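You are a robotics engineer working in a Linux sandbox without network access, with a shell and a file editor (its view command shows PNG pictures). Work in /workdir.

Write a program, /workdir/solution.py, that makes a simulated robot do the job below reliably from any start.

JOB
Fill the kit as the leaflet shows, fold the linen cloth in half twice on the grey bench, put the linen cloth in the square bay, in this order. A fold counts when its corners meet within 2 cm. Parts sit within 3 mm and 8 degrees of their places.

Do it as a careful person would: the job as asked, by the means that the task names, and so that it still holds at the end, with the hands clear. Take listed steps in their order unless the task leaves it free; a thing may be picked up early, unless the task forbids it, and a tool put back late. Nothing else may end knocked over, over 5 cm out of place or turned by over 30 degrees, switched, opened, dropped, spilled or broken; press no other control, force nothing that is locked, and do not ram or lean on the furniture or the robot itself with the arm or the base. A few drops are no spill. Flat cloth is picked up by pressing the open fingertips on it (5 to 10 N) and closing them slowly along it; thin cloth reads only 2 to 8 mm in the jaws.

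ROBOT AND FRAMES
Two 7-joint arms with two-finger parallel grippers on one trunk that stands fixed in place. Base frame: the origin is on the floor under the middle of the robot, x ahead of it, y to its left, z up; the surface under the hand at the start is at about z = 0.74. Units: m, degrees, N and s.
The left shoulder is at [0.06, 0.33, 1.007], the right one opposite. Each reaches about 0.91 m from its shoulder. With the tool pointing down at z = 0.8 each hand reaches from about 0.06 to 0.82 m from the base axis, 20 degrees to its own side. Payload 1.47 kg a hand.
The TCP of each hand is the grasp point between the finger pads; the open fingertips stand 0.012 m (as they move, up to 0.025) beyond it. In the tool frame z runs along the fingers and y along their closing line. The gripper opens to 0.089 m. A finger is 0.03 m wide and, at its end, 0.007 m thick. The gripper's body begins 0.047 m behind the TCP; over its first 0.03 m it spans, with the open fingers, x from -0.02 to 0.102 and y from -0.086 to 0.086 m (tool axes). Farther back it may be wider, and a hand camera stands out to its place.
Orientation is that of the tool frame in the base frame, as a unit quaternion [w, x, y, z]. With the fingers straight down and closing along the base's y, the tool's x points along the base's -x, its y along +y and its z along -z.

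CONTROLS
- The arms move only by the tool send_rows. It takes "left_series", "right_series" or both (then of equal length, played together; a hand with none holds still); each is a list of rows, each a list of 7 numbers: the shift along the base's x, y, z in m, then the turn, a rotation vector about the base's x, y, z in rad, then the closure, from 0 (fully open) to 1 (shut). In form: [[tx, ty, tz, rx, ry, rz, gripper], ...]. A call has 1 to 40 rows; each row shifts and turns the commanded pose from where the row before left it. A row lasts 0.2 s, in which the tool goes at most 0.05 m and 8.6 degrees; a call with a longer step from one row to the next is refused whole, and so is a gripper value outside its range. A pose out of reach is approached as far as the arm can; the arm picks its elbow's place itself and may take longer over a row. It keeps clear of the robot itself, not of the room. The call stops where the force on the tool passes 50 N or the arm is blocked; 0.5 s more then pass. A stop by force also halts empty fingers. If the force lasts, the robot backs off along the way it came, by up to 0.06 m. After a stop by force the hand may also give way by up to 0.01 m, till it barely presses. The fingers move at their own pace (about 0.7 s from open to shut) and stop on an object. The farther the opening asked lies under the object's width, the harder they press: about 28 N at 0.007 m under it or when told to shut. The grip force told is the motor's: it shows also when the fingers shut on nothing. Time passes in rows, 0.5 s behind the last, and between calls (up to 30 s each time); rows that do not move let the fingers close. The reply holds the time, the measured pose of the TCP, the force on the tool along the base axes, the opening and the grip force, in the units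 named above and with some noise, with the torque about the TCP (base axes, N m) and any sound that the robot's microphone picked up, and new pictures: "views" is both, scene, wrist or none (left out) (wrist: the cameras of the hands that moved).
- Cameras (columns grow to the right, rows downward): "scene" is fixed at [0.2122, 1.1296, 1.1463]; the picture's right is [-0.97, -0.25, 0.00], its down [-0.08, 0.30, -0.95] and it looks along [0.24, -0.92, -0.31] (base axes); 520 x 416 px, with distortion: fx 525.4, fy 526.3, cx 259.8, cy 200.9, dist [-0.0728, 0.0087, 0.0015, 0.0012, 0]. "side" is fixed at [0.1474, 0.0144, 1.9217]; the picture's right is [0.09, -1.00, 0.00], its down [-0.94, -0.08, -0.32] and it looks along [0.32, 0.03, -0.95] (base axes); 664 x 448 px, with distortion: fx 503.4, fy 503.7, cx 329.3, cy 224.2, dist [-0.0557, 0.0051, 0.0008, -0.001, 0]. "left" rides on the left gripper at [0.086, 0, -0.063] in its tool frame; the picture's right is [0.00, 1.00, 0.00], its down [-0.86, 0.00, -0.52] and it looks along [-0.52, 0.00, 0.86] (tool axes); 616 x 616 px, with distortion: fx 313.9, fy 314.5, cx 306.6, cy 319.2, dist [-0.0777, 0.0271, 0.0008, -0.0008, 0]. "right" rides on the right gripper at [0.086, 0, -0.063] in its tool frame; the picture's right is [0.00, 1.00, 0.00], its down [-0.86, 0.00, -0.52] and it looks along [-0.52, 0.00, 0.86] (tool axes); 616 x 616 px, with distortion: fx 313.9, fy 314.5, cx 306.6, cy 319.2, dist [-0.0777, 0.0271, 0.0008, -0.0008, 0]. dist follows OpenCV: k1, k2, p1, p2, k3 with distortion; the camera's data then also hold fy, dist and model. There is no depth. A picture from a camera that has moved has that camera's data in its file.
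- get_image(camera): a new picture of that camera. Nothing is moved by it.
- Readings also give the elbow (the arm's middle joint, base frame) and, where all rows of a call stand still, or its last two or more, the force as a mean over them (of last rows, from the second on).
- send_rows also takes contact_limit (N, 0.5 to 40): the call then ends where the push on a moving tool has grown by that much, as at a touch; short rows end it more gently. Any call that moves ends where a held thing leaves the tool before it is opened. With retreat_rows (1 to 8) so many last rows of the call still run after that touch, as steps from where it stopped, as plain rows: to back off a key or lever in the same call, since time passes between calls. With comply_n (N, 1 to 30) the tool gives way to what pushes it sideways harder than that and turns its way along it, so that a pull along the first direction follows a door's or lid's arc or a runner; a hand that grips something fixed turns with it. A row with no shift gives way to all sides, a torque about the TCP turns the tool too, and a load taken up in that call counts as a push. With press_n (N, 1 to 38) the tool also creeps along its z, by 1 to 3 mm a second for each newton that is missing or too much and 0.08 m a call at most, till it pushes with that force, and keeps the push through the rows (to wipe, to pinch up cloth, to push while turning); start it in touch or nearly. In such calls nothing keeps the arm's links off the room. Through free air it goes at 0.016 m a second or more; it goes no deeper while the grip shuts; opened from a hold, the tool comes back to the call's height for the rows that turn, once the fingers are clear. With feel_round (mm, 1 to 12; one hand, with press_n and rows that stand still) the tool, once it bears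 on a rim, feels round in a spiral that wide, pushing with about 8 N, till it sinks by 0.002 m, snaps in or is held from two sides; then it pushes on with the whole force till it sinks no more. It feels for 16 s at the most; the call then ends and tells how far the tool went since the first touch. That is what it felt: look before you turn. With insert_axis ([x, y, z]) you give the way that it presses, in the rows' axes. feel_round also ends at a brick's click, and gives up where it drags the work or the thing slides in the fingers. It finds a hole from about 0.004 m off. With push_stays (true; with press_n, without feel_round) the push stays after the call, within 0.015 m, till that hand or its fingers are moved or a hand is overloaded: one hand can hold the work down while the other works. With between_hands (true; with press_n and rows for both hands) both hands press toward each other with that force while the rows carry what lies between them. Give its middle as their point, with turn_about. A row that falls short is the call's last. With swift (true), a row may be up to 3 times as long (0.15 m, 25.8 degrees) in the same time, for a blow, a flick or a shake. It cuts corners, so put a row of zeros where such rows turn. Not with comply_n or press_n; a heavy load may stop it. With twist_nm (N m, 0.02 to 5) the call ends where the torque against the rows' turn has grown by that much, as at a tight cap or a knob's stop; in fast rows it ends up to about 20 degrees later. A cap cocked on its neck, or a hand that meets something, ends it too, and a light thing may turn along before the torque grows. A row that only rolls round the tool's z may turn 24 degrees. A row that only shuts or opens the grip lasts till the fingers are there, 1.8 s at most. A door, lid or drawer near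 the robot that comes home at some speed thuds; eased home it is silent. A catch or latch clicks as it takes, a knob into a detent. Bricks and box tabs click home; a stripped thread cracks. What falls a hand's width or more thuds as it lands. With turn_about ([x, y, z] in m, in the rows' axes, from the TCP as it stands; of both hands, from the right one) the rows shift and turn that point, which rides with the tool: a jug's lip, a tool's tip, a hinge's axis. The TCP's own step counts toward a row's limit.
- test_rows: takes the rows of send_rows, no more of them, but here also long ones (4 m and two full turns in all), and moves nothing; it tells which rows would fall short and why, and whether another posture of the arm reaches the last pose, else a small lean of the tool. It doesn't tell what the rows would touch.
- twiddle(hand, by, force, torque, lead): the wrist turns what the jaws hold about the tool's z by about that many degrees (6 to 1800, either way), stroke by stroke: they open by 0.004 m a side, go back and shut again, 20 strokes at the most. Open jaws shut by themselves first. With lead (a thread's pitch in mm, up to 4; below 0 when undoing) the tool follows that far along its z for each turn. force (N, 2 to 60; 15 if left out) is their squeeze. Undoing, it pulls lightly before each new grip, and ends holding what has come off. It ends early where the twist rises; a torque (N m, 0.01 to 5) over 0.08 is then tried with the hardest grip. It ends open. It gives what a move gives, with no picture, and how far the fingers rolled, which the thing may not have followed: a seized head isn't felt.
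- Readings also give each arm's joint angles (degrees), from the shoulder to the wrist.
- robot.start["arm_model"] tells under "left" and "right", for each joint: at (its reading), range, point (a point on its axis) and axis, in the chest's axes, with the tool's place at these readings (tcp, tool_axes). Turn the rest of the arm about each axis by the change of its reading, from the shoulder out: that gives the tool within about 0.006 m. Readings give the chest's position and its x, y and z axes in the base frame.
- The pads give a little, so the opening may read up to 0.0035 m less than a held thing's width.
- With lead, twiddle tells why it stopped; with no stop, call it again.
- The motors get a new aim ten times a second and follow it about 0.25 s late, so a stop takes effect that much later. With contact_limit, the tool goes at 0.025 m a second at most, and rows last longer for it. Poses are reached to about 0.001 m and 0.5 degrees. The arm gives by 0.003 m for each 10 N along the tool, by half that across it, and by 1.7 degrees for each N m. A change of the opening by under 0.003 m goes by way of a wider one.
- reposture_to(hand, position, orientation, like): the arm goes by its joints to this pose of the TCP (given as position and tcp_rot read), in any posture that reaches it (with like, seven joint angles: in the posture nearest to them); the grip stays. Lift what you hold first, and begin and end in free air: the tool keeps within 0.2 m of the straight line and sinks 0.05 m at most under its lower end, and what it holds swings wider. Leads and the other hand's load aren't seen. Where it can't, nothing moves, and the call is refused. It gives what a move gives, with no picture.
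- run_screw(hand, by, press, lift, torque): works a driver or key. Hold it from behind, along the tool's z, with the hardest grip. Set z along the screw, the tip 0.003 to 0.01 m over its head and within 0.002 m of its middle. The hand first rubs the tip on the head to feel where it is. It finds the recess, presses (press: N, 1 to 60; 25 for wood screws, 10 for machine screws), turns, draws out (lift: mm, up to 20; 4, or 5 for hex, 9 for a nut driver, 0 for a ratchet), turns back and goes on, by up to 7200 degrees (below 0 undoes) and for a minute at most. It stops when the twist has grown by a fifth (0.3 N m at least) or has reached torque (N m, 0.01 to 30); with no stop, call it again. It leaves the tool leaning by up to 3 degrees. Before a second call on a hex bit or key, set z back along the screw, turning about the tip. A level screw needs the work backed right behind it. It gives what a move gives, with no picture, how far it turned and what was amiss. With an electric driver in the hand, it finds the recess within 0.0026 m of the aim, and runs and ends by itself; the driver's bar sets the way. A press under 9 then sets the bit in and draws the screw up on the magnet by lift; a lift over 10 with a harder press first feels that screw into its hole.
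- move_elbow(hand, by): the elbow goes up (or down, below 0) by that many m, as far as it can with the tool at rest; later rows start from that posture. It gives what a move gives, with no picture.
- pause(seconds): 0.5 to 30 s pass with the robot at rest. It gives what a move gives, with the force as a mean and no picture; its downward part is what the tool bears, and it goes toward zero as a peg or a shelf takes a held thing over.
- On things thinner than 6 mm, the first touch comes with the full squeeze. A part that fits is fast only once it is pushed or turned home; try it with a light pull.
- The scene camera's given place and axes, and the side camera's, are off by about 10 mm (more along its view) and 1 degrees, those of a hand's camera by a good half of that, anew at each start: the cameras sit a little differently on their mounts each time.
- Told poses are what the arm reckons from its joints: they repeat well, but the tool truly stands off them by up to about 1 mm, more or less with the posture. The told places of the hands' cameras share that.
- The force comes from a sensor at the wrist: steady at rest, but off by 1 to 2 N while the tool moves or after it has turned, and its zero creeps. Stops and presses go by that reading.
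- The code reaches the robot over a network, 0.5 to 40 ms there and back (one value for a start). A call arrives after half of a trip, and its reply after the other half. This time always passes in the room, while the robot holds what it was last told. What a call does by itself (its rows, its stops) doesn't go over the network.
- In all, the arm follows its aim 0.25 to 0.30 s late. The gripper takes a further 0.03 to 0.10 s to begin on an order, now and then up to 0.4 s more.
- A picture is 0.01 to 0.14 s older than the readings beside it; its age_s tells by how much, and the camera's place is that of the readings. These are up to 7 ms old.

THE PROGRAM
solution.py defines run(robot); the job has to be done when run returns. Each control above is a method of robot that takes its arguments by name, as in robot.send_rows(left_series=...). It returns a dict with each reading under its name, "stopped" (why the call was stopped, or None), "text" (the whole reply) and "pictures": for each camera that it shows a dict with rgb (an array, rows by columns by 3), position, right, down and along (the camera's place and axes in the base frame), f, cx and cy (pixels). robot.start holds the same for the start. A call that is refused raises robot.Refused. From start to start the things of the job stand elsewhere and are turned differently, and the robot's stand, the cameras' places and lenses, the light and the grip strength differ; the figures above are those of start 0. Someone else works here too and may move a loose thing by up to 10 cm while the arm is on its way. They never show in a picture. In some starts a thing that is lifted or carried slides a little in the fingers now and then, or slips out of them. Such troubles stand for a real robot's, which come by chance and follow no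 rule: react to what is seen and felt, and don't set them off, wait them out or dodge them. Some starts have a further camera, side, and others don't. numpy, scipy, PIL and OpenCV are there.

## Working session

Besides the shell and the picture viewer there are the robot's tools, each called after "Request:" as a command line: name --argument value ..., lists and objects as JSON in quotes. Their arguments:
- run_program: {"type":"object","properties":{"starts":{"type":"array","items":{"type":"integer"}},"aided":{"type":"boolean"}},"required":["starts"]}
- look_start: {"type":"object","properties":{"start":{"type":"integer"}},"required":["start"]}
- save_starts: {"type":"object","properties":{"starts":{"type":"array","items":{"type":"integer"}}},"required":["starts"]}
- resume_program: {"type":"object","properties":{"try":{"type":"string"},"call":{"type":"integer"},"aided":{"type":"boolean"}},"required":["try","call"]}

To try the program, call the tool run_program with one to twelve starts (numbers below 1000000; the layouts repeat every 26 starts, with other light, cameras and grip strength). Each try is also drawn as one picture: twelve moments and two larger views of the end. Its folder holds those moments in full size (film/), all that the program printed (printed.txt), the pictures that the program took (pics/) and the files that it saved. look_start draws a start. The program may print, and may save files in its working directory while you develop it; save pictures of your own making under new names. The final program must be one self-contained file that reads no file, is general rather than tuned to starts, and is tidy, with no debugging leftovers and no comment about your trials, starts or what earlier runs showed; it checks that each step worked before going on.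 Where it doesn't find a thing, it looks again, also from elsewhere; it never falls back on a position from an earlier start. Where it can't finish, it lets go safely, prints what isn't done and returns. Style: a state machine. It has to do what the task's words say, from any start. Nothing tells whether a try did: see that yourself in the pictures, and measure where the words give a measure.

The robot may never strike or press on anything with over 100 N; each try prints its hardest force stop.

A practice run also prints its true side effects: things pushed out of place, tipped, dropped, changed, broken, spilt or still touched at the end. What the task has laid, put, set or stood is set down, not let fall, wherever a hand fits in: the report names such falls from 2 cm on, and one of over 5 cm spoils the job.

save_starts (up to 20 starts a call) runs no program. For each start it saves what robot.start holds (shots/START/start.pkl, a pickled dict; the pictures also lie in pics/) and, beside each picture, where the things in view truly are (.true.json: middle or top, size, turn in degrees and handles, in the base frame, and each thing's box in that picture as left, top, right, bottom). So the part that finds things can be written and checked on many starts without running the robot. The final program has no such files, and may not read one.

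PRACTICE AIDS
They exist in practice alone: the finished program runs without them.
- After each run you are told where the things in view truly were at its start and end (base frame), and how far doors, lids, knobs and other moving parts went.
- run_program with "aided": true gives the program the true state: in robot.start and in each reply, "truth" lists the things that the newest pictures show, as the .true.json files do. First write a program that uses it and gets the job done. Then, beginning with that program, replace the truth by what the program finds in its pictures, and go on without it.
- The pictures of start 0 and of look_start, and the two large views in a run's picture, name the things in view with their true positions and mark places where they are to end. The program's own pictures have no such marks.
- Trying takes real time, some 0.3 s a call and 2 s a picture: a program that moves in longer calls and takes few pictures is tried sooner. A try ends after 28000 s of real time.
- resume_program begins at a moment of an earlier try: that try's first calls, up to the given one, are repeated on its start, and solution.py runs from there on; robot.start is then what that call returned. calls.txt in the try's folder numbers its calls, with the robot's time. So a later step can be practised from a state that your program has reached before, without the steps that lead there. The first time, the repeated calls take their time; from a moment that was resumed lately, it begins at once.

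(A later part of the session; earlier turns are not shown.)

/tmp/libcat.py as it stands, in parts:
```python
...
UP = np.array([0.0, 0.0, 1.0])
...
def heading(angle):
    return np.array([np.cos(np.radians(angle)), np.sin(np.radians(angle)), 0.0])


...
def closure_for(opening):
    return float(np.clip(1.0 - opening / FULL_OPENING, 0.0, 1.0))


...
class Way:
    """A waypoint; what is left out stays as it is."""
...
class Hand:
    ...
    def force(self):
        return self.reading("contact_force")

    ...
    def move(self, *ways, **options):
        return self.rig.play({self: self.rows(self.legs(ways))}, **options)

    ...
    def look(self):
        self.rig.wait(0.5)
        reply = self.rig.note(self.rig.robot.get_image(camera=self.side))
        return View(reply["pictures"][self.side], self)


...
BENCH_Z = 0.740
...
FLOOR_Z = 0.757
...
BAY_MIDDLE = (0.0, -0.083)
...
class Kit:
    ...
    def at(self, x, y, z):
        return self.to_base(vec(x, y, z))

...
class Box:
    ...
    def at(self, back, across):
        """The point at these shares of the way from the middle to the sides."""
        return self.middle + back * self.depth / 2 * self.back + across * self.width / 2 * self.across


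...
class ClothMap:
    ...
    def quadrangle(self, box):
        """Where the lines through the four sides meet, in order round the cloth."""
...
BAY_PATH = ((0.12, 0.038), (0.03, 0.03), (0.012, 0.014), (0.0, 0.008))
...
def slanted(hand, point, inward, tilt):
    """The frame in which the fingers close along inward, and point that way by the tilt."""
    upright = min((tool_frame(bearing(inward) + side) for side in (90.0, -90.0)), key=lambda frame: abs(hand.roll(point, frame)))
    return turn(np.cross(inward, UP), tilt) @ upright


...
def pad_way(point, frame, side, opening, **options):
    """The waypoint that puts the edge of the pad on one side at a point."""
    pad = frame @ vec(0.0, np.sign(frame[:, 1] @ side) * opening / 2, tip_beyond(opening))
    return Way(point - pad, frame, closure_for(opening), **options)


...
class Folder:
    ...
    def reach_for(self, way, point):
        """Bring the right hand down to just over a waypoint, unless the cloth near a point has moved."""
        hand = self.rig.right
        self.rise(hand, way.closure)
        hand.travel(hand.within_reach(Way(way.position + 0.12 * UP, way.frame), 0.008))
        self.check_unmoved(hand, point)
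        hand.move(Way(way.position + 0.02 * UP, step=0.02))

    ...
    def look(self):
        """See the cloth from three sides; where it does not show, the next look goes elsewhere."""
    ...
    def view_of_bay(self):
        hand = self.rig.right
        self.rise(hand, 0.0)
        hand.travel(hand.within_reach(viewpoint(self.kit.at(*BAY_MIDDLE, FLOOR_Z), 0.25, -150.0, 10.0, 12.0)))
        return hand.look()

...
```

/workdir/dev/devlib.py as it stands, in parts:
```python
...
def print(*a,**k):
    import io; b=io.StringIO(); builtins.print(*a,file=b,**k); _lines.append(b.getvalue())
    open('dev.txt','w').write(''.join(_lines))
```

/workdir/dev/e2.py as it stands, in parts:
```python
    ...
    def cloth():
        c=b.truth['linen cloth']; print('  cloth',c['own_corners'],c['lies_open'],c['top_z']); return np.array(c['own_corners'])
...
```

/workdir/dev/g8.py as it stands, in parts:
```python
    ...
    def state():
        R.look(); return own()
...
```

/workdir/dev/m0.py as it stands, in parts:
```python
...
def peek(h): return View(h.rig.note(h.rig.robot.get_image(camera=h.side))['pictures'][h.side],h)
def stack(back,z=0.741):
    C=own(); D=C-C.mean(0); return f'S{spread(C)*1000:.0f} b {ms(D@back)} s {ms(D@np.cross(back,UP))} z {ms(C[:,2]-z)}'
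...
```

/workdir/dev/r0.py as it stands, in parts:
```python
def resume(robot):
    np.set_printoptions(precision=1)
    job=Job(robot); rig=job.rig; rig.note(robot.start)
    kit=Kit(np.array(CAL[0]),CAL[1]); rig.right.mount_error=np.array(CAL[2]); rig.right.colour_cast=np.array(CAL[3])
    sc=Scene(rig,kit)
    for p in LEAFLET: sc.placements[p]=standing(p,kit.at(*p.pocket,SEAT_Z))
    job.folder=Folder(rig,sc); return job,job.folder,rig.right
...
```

View /workdir/v/a.png

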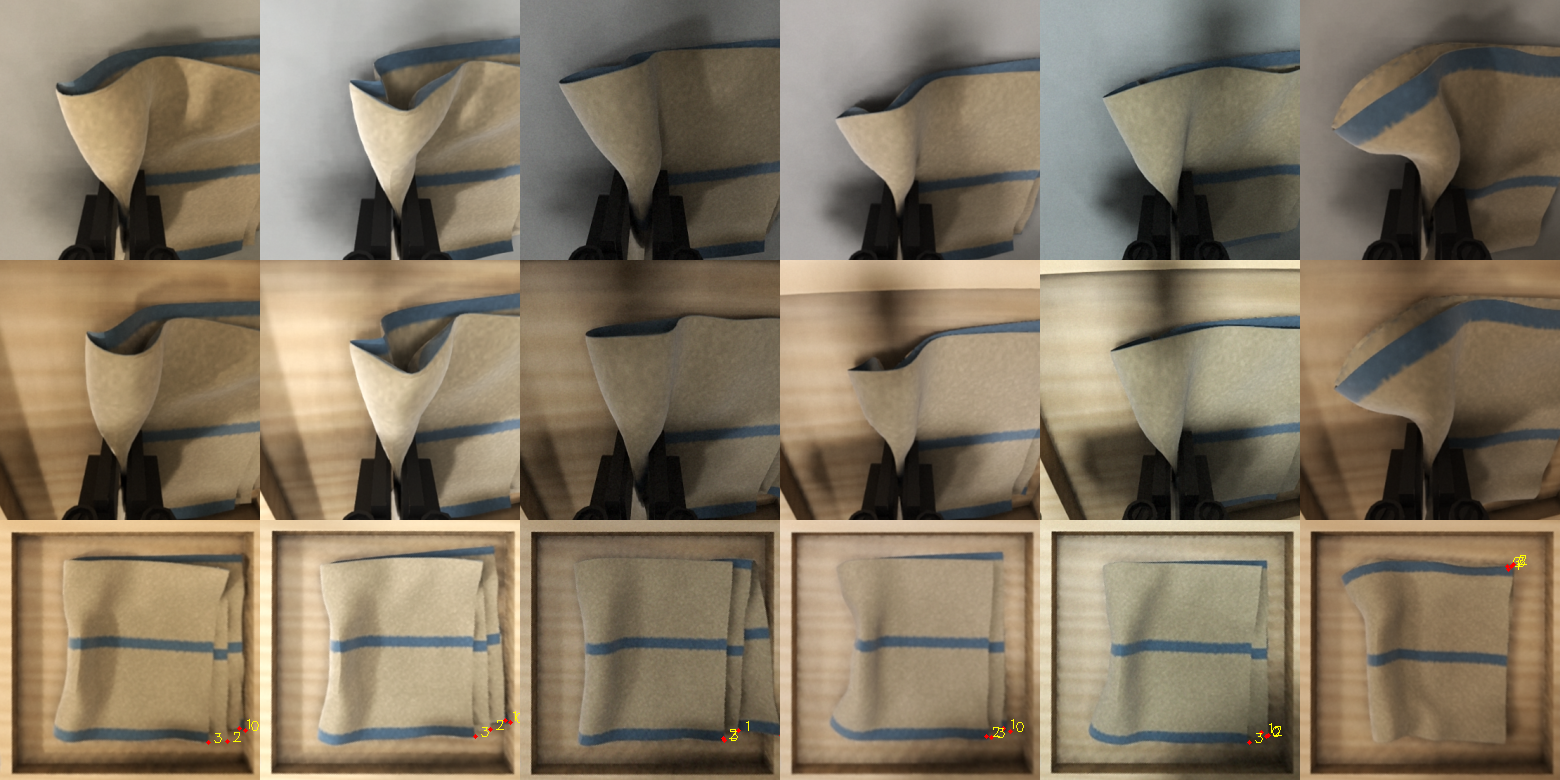

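```bash
cd /workdir; cat > dev/r16.py <<'EOF'
def show(tag,R,z=0.741):
    peek(R); print(f'  {tag} {R.opening*1000:.1f} F{R.force[1]:.0f},{R.force[2]:.0f} t{R.rig.state["t"]:.1f}',stack(heading(-90),z))
def stow2(F,L=0.055,force=5.0,drop=0.0025,ops=(0.0525,0.042,0.0315,0.021,0.0105),back_by=0.0,repress=False,stepwise=True,high=0.038,shut=0.001,tmax=10,rows=3,ahead=0.008,side=0.0,endy=0.02,iron=0):
    hand,box=F.rig.right,F.box
    def pinning(point,back,opening,**o): return pad_way(point,slanted(hand,pin,back,min(tmax,np.degrees(drop/opening))),back,opening,**o)
    pin=F.cloth.map.quadrangle(box)[2:].mean(0)+L*box.back+0.004*UP+side*heading(180)
    down=pinning(pin,box.back,L+ahead,step=0.005); F.reach_for(down,pin); hand.move(down); hand.move(Way(rows=8),press_n=force,**DOWN)
    pin[2]+=hand.position[2]-down.position[2]; show(f'pin {(pin[2]-BENCH_Z)*1000:.1f}',hand)
    ways=[pinning(pin+back_by*(i+1)/len(ops)*box.back,box.back,o,rows=rows) for i,o in enumerate(ops)]
    if stepwise:
        for w in ways: hand.move(w); show('',hand)
    else: hand.move(*ways,**(dict(press_n=force,**DOWN) if repress else {})); show('closed',hand)
    hand.move(Way(pinning(pin+back_by*box.back,box.back,0.004).position,closure=closure_for(shut),rows=1),Way(rows=2)); show('shut',hand)
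    back,end=heading(F.kit.yaw-90),F.kit.at(0,BAY_MIDDLE[1]+endy,FLOOR_Z)
    hand.move(replace(pinning(pin+0.05*UP-0.04*box.back,box.back,0.006,step=0.005),closure=None)); show('up',hand)
    hand.move(*(replace(pinning(end+s*back+h*UP,back,0.006,step=0.008),closure=None) for s,h in ((0.12,high),*BAY_PATH[1:])),Way(rows=2)); show('in',hand,0.758)
    pin2=end+0.004*UP
    hand.move(pinning(pin2+0.006*UP,back,0.045,rows=8),pinning(pin2+0.018*UP,back,0.055,rows=3),pinning(pin2+0.08*UP,back,0.055,step=0.01)); show('free',hand,0.758)
    F.view_of_bay()
@guarded
def run(robot):
    job,F,R=resume(robot); F.back=heading(-90); F.last_seen=F.kit.at(0,-0.35,BENCH_Z); F.look(); stow2(F,**ARG)
EOF
./rs 105_start12 dev/r16.py "ARG=dict()"
```

```text
(no output)
```

Request:
resume_program --try "105_start12" --call 125 --aided true

```text
start 12: the program ran to its end; ended at 324 s after 40 calls; force stops 0; side effects: none; picture: runs/106_start12/film.png
truly, at the start (base frame, m): green gel jar middle [0.352, 0.586, 0.754], turned -76.0 degrees; blue gel jar middle [0.418, 0.545, 0.754], turned -21.0 degrees; pink gel jar middle [0.565, 0.361, 0.766], turned -106.0 degrees; purple gel jar middle [0.513, 0.475, 0.766], turned -46.0 degrees; beige gel jar middle [0.3, 0.512, 0.76], turned 10.0 degrees; ring mould middle [0.469, 0.345, 0.763], turned -86.0 degrees; mixing beaker middle [0.421, 0.436, 0.772], turned 59.0 degrees; gloss bottle middle [0.35, 0.359, 0.791], turned 64.0 degrees; yellow tint bottle middle [0.612, 0.478, 0.787], turned 55.0 degrees; red tint bottle middle [0.639, 0.569, 0.751], turned 175.0 degrees; small resin bottle middle [0.537, 0.574, 0.787], turned 170.0 degrees; linen cloth middle [0.513, -0.274, 0.754], its own corners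 [[0.564, -0.354, 0.741], [0.525, -0.271, 0.74], [0.44, -0.202, 0.743], [0.396, -0.287, 0.741]], 27% lying open; grey bench top [0.685, 0.255, 0.74], turned -90.0 degrees; square bay top [0.462, 0.044, 0.757], turned -90.0 degrees; class kit middle [0.462, 0.127, 0.762], turned -90.0 degrees; kit board middle [0.58, 0.225, 0.75], turned -90.0 degrees
truly, at the end (base frame, m): green gel jar middle [0.352, 0.586, 0.754], turned -76.0 degrees; blue gel jar middle [0.418, 0.545, 0.754], turned -21.0 degrees; pink gel jar middle [0.565, 0.361, 0.766], turned -106.0 degrees; purple gel jar middle [0.513, 0.475, 0.766], turned -46.0 degrees; beige gel jar middle [0.3, 0.512, 0.76], turned 10.0 degrees; ring mould middle [0.469, 0.345, 0.763], turned -86.0 degrees; mixing beaker middle [0.421, 0.436, 0.772], turned 59.0 degrees; gloss bottle middle [0.35, 0.359, 0.791], turned 64.0 degrees; yellow tint bottle middle [0.612, 0.478, 0.787], turned 55.0 degrees; red tint bottle middle [0.639, 0.569, 0.751], turned 175.0 degrees; small resin bottle middle [0.537, 0.574, 0.787], turned 170.0 degrees; linen cloth middle [0.46, 0.037, 0.762], its own corners [[0.397, -0.031, 0.758], [0.398, -0.025, 0.759], [0.392, -0.025, 0.759], [0.394, -0.011, 0.772]], 24% lying open; grey bench top [0.685, 0.255, 0.74], turned -90.0 degrees; square bay top [0.462, 0.044, 0.757], turned -90.0 degrees; class kit middle [0.462, 0.127, 0.762], turned -90.0 degrees; kit board middle [0.58, 0.225, 0.75], turned -90.0 degrees
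```

```bash
cd /workdir; W=130 ./st 106
```

```text
== 106_start12
  a0.26 140x142 f0.96 PACKET S14 b 1,1,1,-4 s 0,-3,2,0 z 0,1,1,13
  pin 2.8 63.2 F0,5 t298.0 S14 b 2,2,1,-4 s 0,-3,2,0 z 0,1,1,13
   51.6 F3,4 t299.2 S14 b 1,1,1,-3 s -1,-3,2,0 z 0,1,1,13
   42.0 F4,5 t300.4 S14 b 1,2,1,-5 s -1,-3,2,0 z 0,1,1,13
   30.0 F4,5 t302.1 S15 b 2,2,1,-5 s 0,-3,2,1 z 0,1,1,13
   21.2 F4,5 t303.3 S15 b 2,3,2,-6 s 0,-2,3,1 z 0,1,1,13
   12.4 F3,4 t304.5 S16 b 3,3,3,-8 s 1,-2,3,0 z 0,1,1,13
  shut 10.4 F2,5 t305.7 S16 b 3,3,3,-8 s 0,-2,3,0 z 0,1,1,13
  up 3.6 F1,-0 t308.9 S17 b 5,3,2,-9 s -2,-3,3,2 z 0,1,1,9
  in 3.6 F1,2 t316.5 S25 b 8,3,2,-12 s -2,-3,4,0 z 0,1,1,14
  free 54.8 F1,0 t320.7 S25 b 8,2,2,-12 s -2,-3,3,1 z 0,1,1,14
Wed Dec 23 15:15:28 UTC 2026
```

```bash
cd /workdir; sed -i 's|np.degrees(drop/opening)|np.degrees(drop/(opening+0.007))|' dev/r16.py; ./rs 105_start12 dev/r16.py "ARG=dict(drop=0.0012,force=8.0)"
```

```text
(no output)
```

Request:
resume_program --try "105_start12" --call 125 --aided true

```text
start 12: the program ran to its end; ended at 325 s after 40 calls; force stops 0; side effects: none; picture: runs/107_start12/film.png
truly, at the start (base frame, m): green gel jar middle [0.352, 0.586, 0.754], turned -76.0 degrees; blue gel jar middle [0.418, 0.545, 0.754], turned -21.0 degrees; pink gel jar middle [0.565, 0.361, 0.766], turned -106.0 degrees; purple gel jar middle [0.513, 0.475, 0.766], turned -46.0 degrees; beige gel jar middle [0.3, 0.512, 0.76], turned 10.0 degrees; ring mould middle [0.469, 0.345, 0.763], turned -86.0 degrees; mixing beaker middle [0.421, 0.436, 0.772], turned 59.0 degrees; gloss bottle middle [0.35, 0.359, 0.791], turned 64.0 degrees; yellow tint bottle middle [0.612, 0.478, 0.787], turned 55.0 degrees; red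 tint bottle middle [0.639, 0.569, 0.751], turned 175.0 degrees; small resin bottle middle [0.537, 0.574, 0.787], turned 170.0 degrees; linen cloth middle [0.513, -0.274, 0.754], its own corners [[0.564, -0.354, 0.741], [0.525, -0.271, 0.74], [0.44, -0.202, 0.743], [0.396, -0.287, 0.741]], 27% lying open; grey bench top [0.685, 0.255, 0.74], turned -90.0 degrees; square bay top [0.462, 0.044, 0.757], turned -90.0 degrees; class kit middle [0.462, 0.127, 0.762], turned -90.0 degrees; kit board middle [0.58, 0.225, 0.75], turned -90.0 degrees
truly, at the end (base frame, m): green gel jar middle [0.352, 0.586, 0.754], turned -76.0 degrees; blue gel jar middle [0.418, 0.545, 0.754], turned -21.0 degrees; pink gel jar middle [0.565, 0.361, 0.766], turned -106.0 degrees; purple gel jar middle [0.513, 0.475, 0.766], turned -46.0 degrees; beige gel jar middle [0.3, 0.512, 0.76], turned 10.0 degrees; ring mould middle [0.469, 0.345, 0.763], turned -86.0 degrees; mixing beaker middle [0.421, 0.436, 0.772], turned 59.0 degrees; gloss bottle middle [0.35, 0.359, 0.791], turned 64.0 degrees; yellow tint bottle middle [0.612, 0.478, 0.787], turned 55.0 degrees; red tint bottle middle [0.639, 0.569, 0.751], turned 175.0 degrees; small resin bottle middle [0.537, 0.574, 0.787], turned 170.0 degrees; linen cloth middle [0.46, 0.037, 0.762], its own corners [[0.398, -0.03, 0.758], [0.4, -0.028, 0.759], [0.396, -0.03, 0.76], [0.398, -0.015, 0.771]], 24% lying open; square bay top [0.462, 0.044, 0.757], turned -90.0 degrees; class kit middle [0.462, 0.127, 0.762], turned -90.0 degrees; kit board middle [0.58, 0.225, 0.75], turned -90.0 degrees; class kit leaflet middle [0.744, 0.225, 0.885], turned -90.0 degrees
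```

```bash
cd /workdir; W=130 ./st 107
```

```text
== 107_start12
  a0.26 139x142 f0.96 PACKET S14 b 1,1,1,-4 s 0,-3,2,0 z 0,1,1,13
  pin 1.9 63.6 F0,8 t298.1 S14 b 1,1,1,-4 s -1,-3,3,1 z 0,1,1,13
   52.8 F0,7 t299.3 S14 b 2,2,1,-3 s -1,-3,2,0 z 0,1,1,13
   41.2 F1,6 t301.1 S14 b 2,2,1,-3 s -1,-3,3,1 z 0,1,1,13
   31.2 F2,5 t302.3 S14 b 2,2,1,-3 s -1,-3,3,1 z 0,1,1,13
   20.8 F2,7 t303.5 S14 b 1,2,1,-3 s 0,-2,2,1 z 0,1,1,13
   12.8 F3,5 t304.7 S14 b 1,1,1,-3 s -1,-3,2,0 z 0,1,1,13
  shut 4.0 F3,7 t305.9 S15 b 2,2,2,-6 s 0,-2,3,0 z 0,1,1,13
  up 4.0 F1,-0 t309.1 S15 b 2,3,2,-8 s -1,-4,2,2 z 0,0,1,9
  in 4.0 F1,0 t316.7 S20 b 4,2,4,-10 s 0,-2,2,0 z 0,1,2,14
  free 54.8 F1,-0 t320.9 S20 b 4,2,4,-11 s 0,-2,2,0 z 0,1,2,13
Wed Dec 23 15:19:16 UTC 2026
```

```bash
cd /workdir; ls; wc -l src/*.py; cat src/z_job.py
```

```text
__pycache__
crop.py
cshow
dev
ex
exn
last.sh
layouts.pkl
maps.py
mk.sh
mont.py
off.py
pics
py
qx
qy
rs
runs
sh
sheet.py
shots
show
solution.py
src
src_bak_0850
src_bak_1220
src_bak_1335
st
start0
stats.py
tips.py
v
    88 src/a_base.py
   279 src/b_motion.py
   107 src/c_camera.py
   231 src/d_kit.py
   241 src/e_parts.py
   158 src/f_plan.py
   184 src/g_filler.py
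   228 src/h_cloth.py
   608 src/i_folder.py
   228 src/z_job.py
  2352 total
# --------------------------------------------------------------------------
# The job
# --------------------------------------------------------------------------

# For each hand: places (x, y, yaw) from which to look for the kit, and views (y on the kit, yaw) to calibrate by.
OVERLOOKS = {"left": ((0.42, 0.2, -200.0), (0.40, 0.05, -230.0), (0.45, 0.3, -160.0)),
             "right": ((0.45, 0.05, -150.0), (0.42, 0.15, -130.0), (0.45, -0.05, -170.0))}
CALIBRATION_LOOKS = {"left": ((0.15, -110.0), (0.02, -190.0), (0.16, -200.0), (0.09, -290.0)),
                     "right": ((0.09, -50.0), (0.09, -130.0), (0.09, -210.0))}


class State(Enum):
    SIGHT_RIGHT = auto()
    SIGHT_LEFT = auto()
    NEXT_PART = auto()
    SEARCH_PARTS = auto()
    INSPECT_PART = auto()
    PICK_PART = auto()
    PUT_PART = auto()
    RECOVER_PART = auto()
    CHECK_KIT = auto()
    FIND_CLOTH = auto()
    OPEN_CLOTH = auto()
    DRAPE_CLOTH = auto()
    SQUARE_CLOTH = auto()
    FOLD_ONCE = auto()
    FOLD_TWICE = auto()
    STOW_CLOTH = auto()
    CHECK_BAY = auto()
    RECOVER_CLOTH = auto()
    GIVE_UP = auto()
    END = auto()


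# For each state: how often it may be entered (for each part), and what follows trouble in it.
RULES = {
    State.SIGHT_RIGHT: (6, State.SIGHT_RIGHT),
    State.SIGHT_LEFT: (6, State.SIGHT_LEFT),
    State.NEXT_PART: (99, State.RECOVER_PART),
    State.SEARCH_PARTS: (14, State.RECOVER_PART),
    State.INSPECT_PART: (12, State.RECOVER_PART),
    State.PICK_PART: (10, State.RECOVER_PART),
    State.PUT_PART: (10, State.RECOVER_PART),
    State.RECOVER_PART: (20, State.RECOVER_PART),
    State.CHECK_KIT: (8, State.RECOVER_PART),
    State.FIND_CLOTH: (80, State.CHECK_BAY),
    State.OPEN_CLOTH: (30, State.RECOVER_CLOTH),
    State.DRAPE_CLOTH: (15, State.RECOVER_CLOTH),
    State.SQUARE_CLOTH: (20, State.RECOVER_CLOTH),
    State.FOLD_ONCE: (10, State.RECOVER_CLOTH),
    State.FOLD_TWICE: (12, State.RECOVER_CLOTH),
    State.STOW_CLOTH: (10, State.RECOVER_CLOTH),
    State.CHECK_BAY: (15, State.RECOVER_CLOTH),
    State.RECOVER_CLOTH: (25, State.RECOVER_CLOTH),
    State.GIVE_UP: (1, State.END),
}


class Job:
    """The state machine: each state is the method of its name and returns the next state."""

    def __init__(self, robot):
        self.rig = Rig(robot)
        self.filler = self.folder = self.part = None
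        self.folds, self.stowed = 0, False
        self.visits, self.tries, self.state = Counter(), Counter(), State.SIGHT_RIGHT

    def run(self):
        while self.state is not State.END:
            self.visits[self.state, self.part] += 1
            if self.visit > RULES[self.state][0]:
                self.state = State.GIVE_UP
            try:
                self.state = getattr(self, self.state.name.lower())()
            except Trouble as trouble:
                print(f"{self.state.name}: {trouble}")
                self.state = RULES[self.state][1]

    @property
    def visit(self):
        return self.visits[self.state, self.part]

    def sight(self, hand):
        """Find the kit with a hand's camera, and calibrate that on the empty pockets."""
        x, y, yaw = OVERLOOKS[hand.side][(self.visit - 1) % 3]
        hand.travel(Way(vec(x, y, LOOK_Z), tool_frame(yaw, 12.0)))
        views = [hand.look()]
        score, kit, _ = match_pockets(views[0], LEAFLET, (x, y), 0.3)
        if score < 0.55:
            raise Trouble("the kit does not show")
        for y, yaw in CALIBRATION_LOOKS[hand.side]:
            hand.move(hand.within_reach(viewpoint(kit.at(0.0, y, RIM_Z), 0.25, yaw, 25.0)))
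            views.append(hand.look())
        kit, hand.mount_error = calibrate(views, kit.at(0.0, 0.09, 0.0))
        hand.colour_cast = colour_cast(views, kit)
        return kit

    def sight_right(self):
        self.rig.left.travel(parked(self.rig.left, None))
        kit = self.sight(self.rig.right)
        self.rig.right.travel(parked(self.rig.right, kit))
        return State.SIGHT_LEFT

    def sight_left(self):
        self.filler = Filler(self.rig.left, Scene(self.rig, self.sight(self.rig.left)))
        return State.NEXT_PART

    def next_part(self):
        placements = self.filler.scene.placements
        self.part = next((part for part in LEAFLET if part not in self.filler.seated), None)
        if self.part is None:
            return State.CHECK_KIT
        placement = placements.get(self.part)
        if placement is None or (len(placements) < len(LEAFLET) and self.visits[State.SEARCH_PARTS, self.part] < 3):
            return State.SEARCH_PARTS
        plain = placement.tilt < 1.0 and placement.score > SURE_SCORE and not self.visits[State.PICK_PART, self.part]
        return State.PICK_PART if plain else State.INSPECT_PART

    def search_parts(self):
        self.filler.survey()
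        return State.NEXT_PART

    def inspect_part(self):
        self.filler.inspect(self.part)
        return State.NEXT_PART if self.part in self.filler.seated else State.PICK_PART

    def pick_part(self):
        self.filler.pick(self.part)
        return State.PUT_PART

    def put_part(self):
        self.filler.put()
        return State.NEXT_PART

    def recover_part(self):
        filler = self.filler
        filler.rise()
        if filler.grip and not filler.holds():
            filler.grip, filler.lost_at = None, filler.hand.position
        if not filler.grip:
            return State.NEXT_PART
        if self.visits[State.PUT_PART, self.part] % 2 == 0:
            filler.target = filler.parking(self.part)
        return State.PUT_PART

    def check_kit(self):
        if not self.filler.check_kit():
            return State.NEXT_PART
        self.filler.go(parked(self.rig.left, self.filler.kit))
        self.folder = Folder(self.rig, self.filler.scene)
        return State.END if self.stowed else State.FIND_CLOTH

    def find_cloth(self):
        """See how the cloth lies, and take the last step that it is ready for and that has tries left."""
        folder = self.folder
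        folder.look()
        for state, most, is_ready in ((State.STOW_CLOTH, 3, self.folds == 2 and folder.is_folded_twice()),
                                      (State.FOLD_TWICE, 2, self.folds > 0 and folder.strip() is not None),
                                      (State.SQUARE_CLOTH, 2, folder.is_open() and folder.skew()[0] > 0.005),
                                      (State.FOLD_ONCE, 2, folder.is_open())):
            if is_ready and self.tries[state] < most:
                self.tries[state] += 1
                return state
        self.folds, self.tries = 0, Counter()
        return State.OPEN_CLOTH

    def open_cloth(self):
        options = self.folder.edge_pinches()[:3]
        if not options or self.visit % 4 == 0:
            return State.DRAPE_CLOTH
        for pinches in options:
            plan = self.folder.plan_opening(pinches)
            if plan.course is not None:
                self.folder.open(plan)
                return State.FIND_CLOTH
        self.folder.draw_near(options[0][0])
        return State.FIND_CLOTH

    def drape_cloth(self):
        self.folder.drape_by_corner()
        return State.FIND_CLOTH

    def square_cloth(self):
        self.folder.square()
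        return State.FIND_CLOTH

    def fold_once(self):
        self.folder.fold_once()
        self.folds = 1
        return State.FIND_CLOTH

    def fold_twice(self):
        self.folder.fold_twice()
        self.folds = 2
        return State.FIND_CLOTH

    def stow_cloth(self):
        self.folder.stow()
        return State.CHECK_BAY

    def check_bay(self):
        packet = self.folder.look_into_bay()
        self.stowed = self.folds == 2 and self.folder.is_stowed(packet)
        if not self.stowed:
            self.folds = 0
            self.folder.drape(packet.middle, 0.0)
            return State.FIND_CLOTH
        self.rig.right.travel(parked(self.rig.right, self.folder.kit))
        return State.CHECK_KIT

    def recover_cloth(self):
        self.folder.let_go()
        return State.FIND_CLOTH

    def give_up(self):
        seated = self.filler.seated if self.filler else set()
        undone = [f"the {part.name} in its pocket" for part in LEAFLET if part not in seated]
        undone += ["the first fold", "the second fold"][self.folds:] + ["the cloth in the bay"] * (not self.stowed)
        print("Not done: " + (", ".join(undone) or "the last look at the kit"))
        if self.filler and self.filler.grip:
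            self.filler.set_down()
        if self.folder and not self.stowed:
            self.folder.let_go()
        return State.END


def run(robot):
    Job(robot).run()
```

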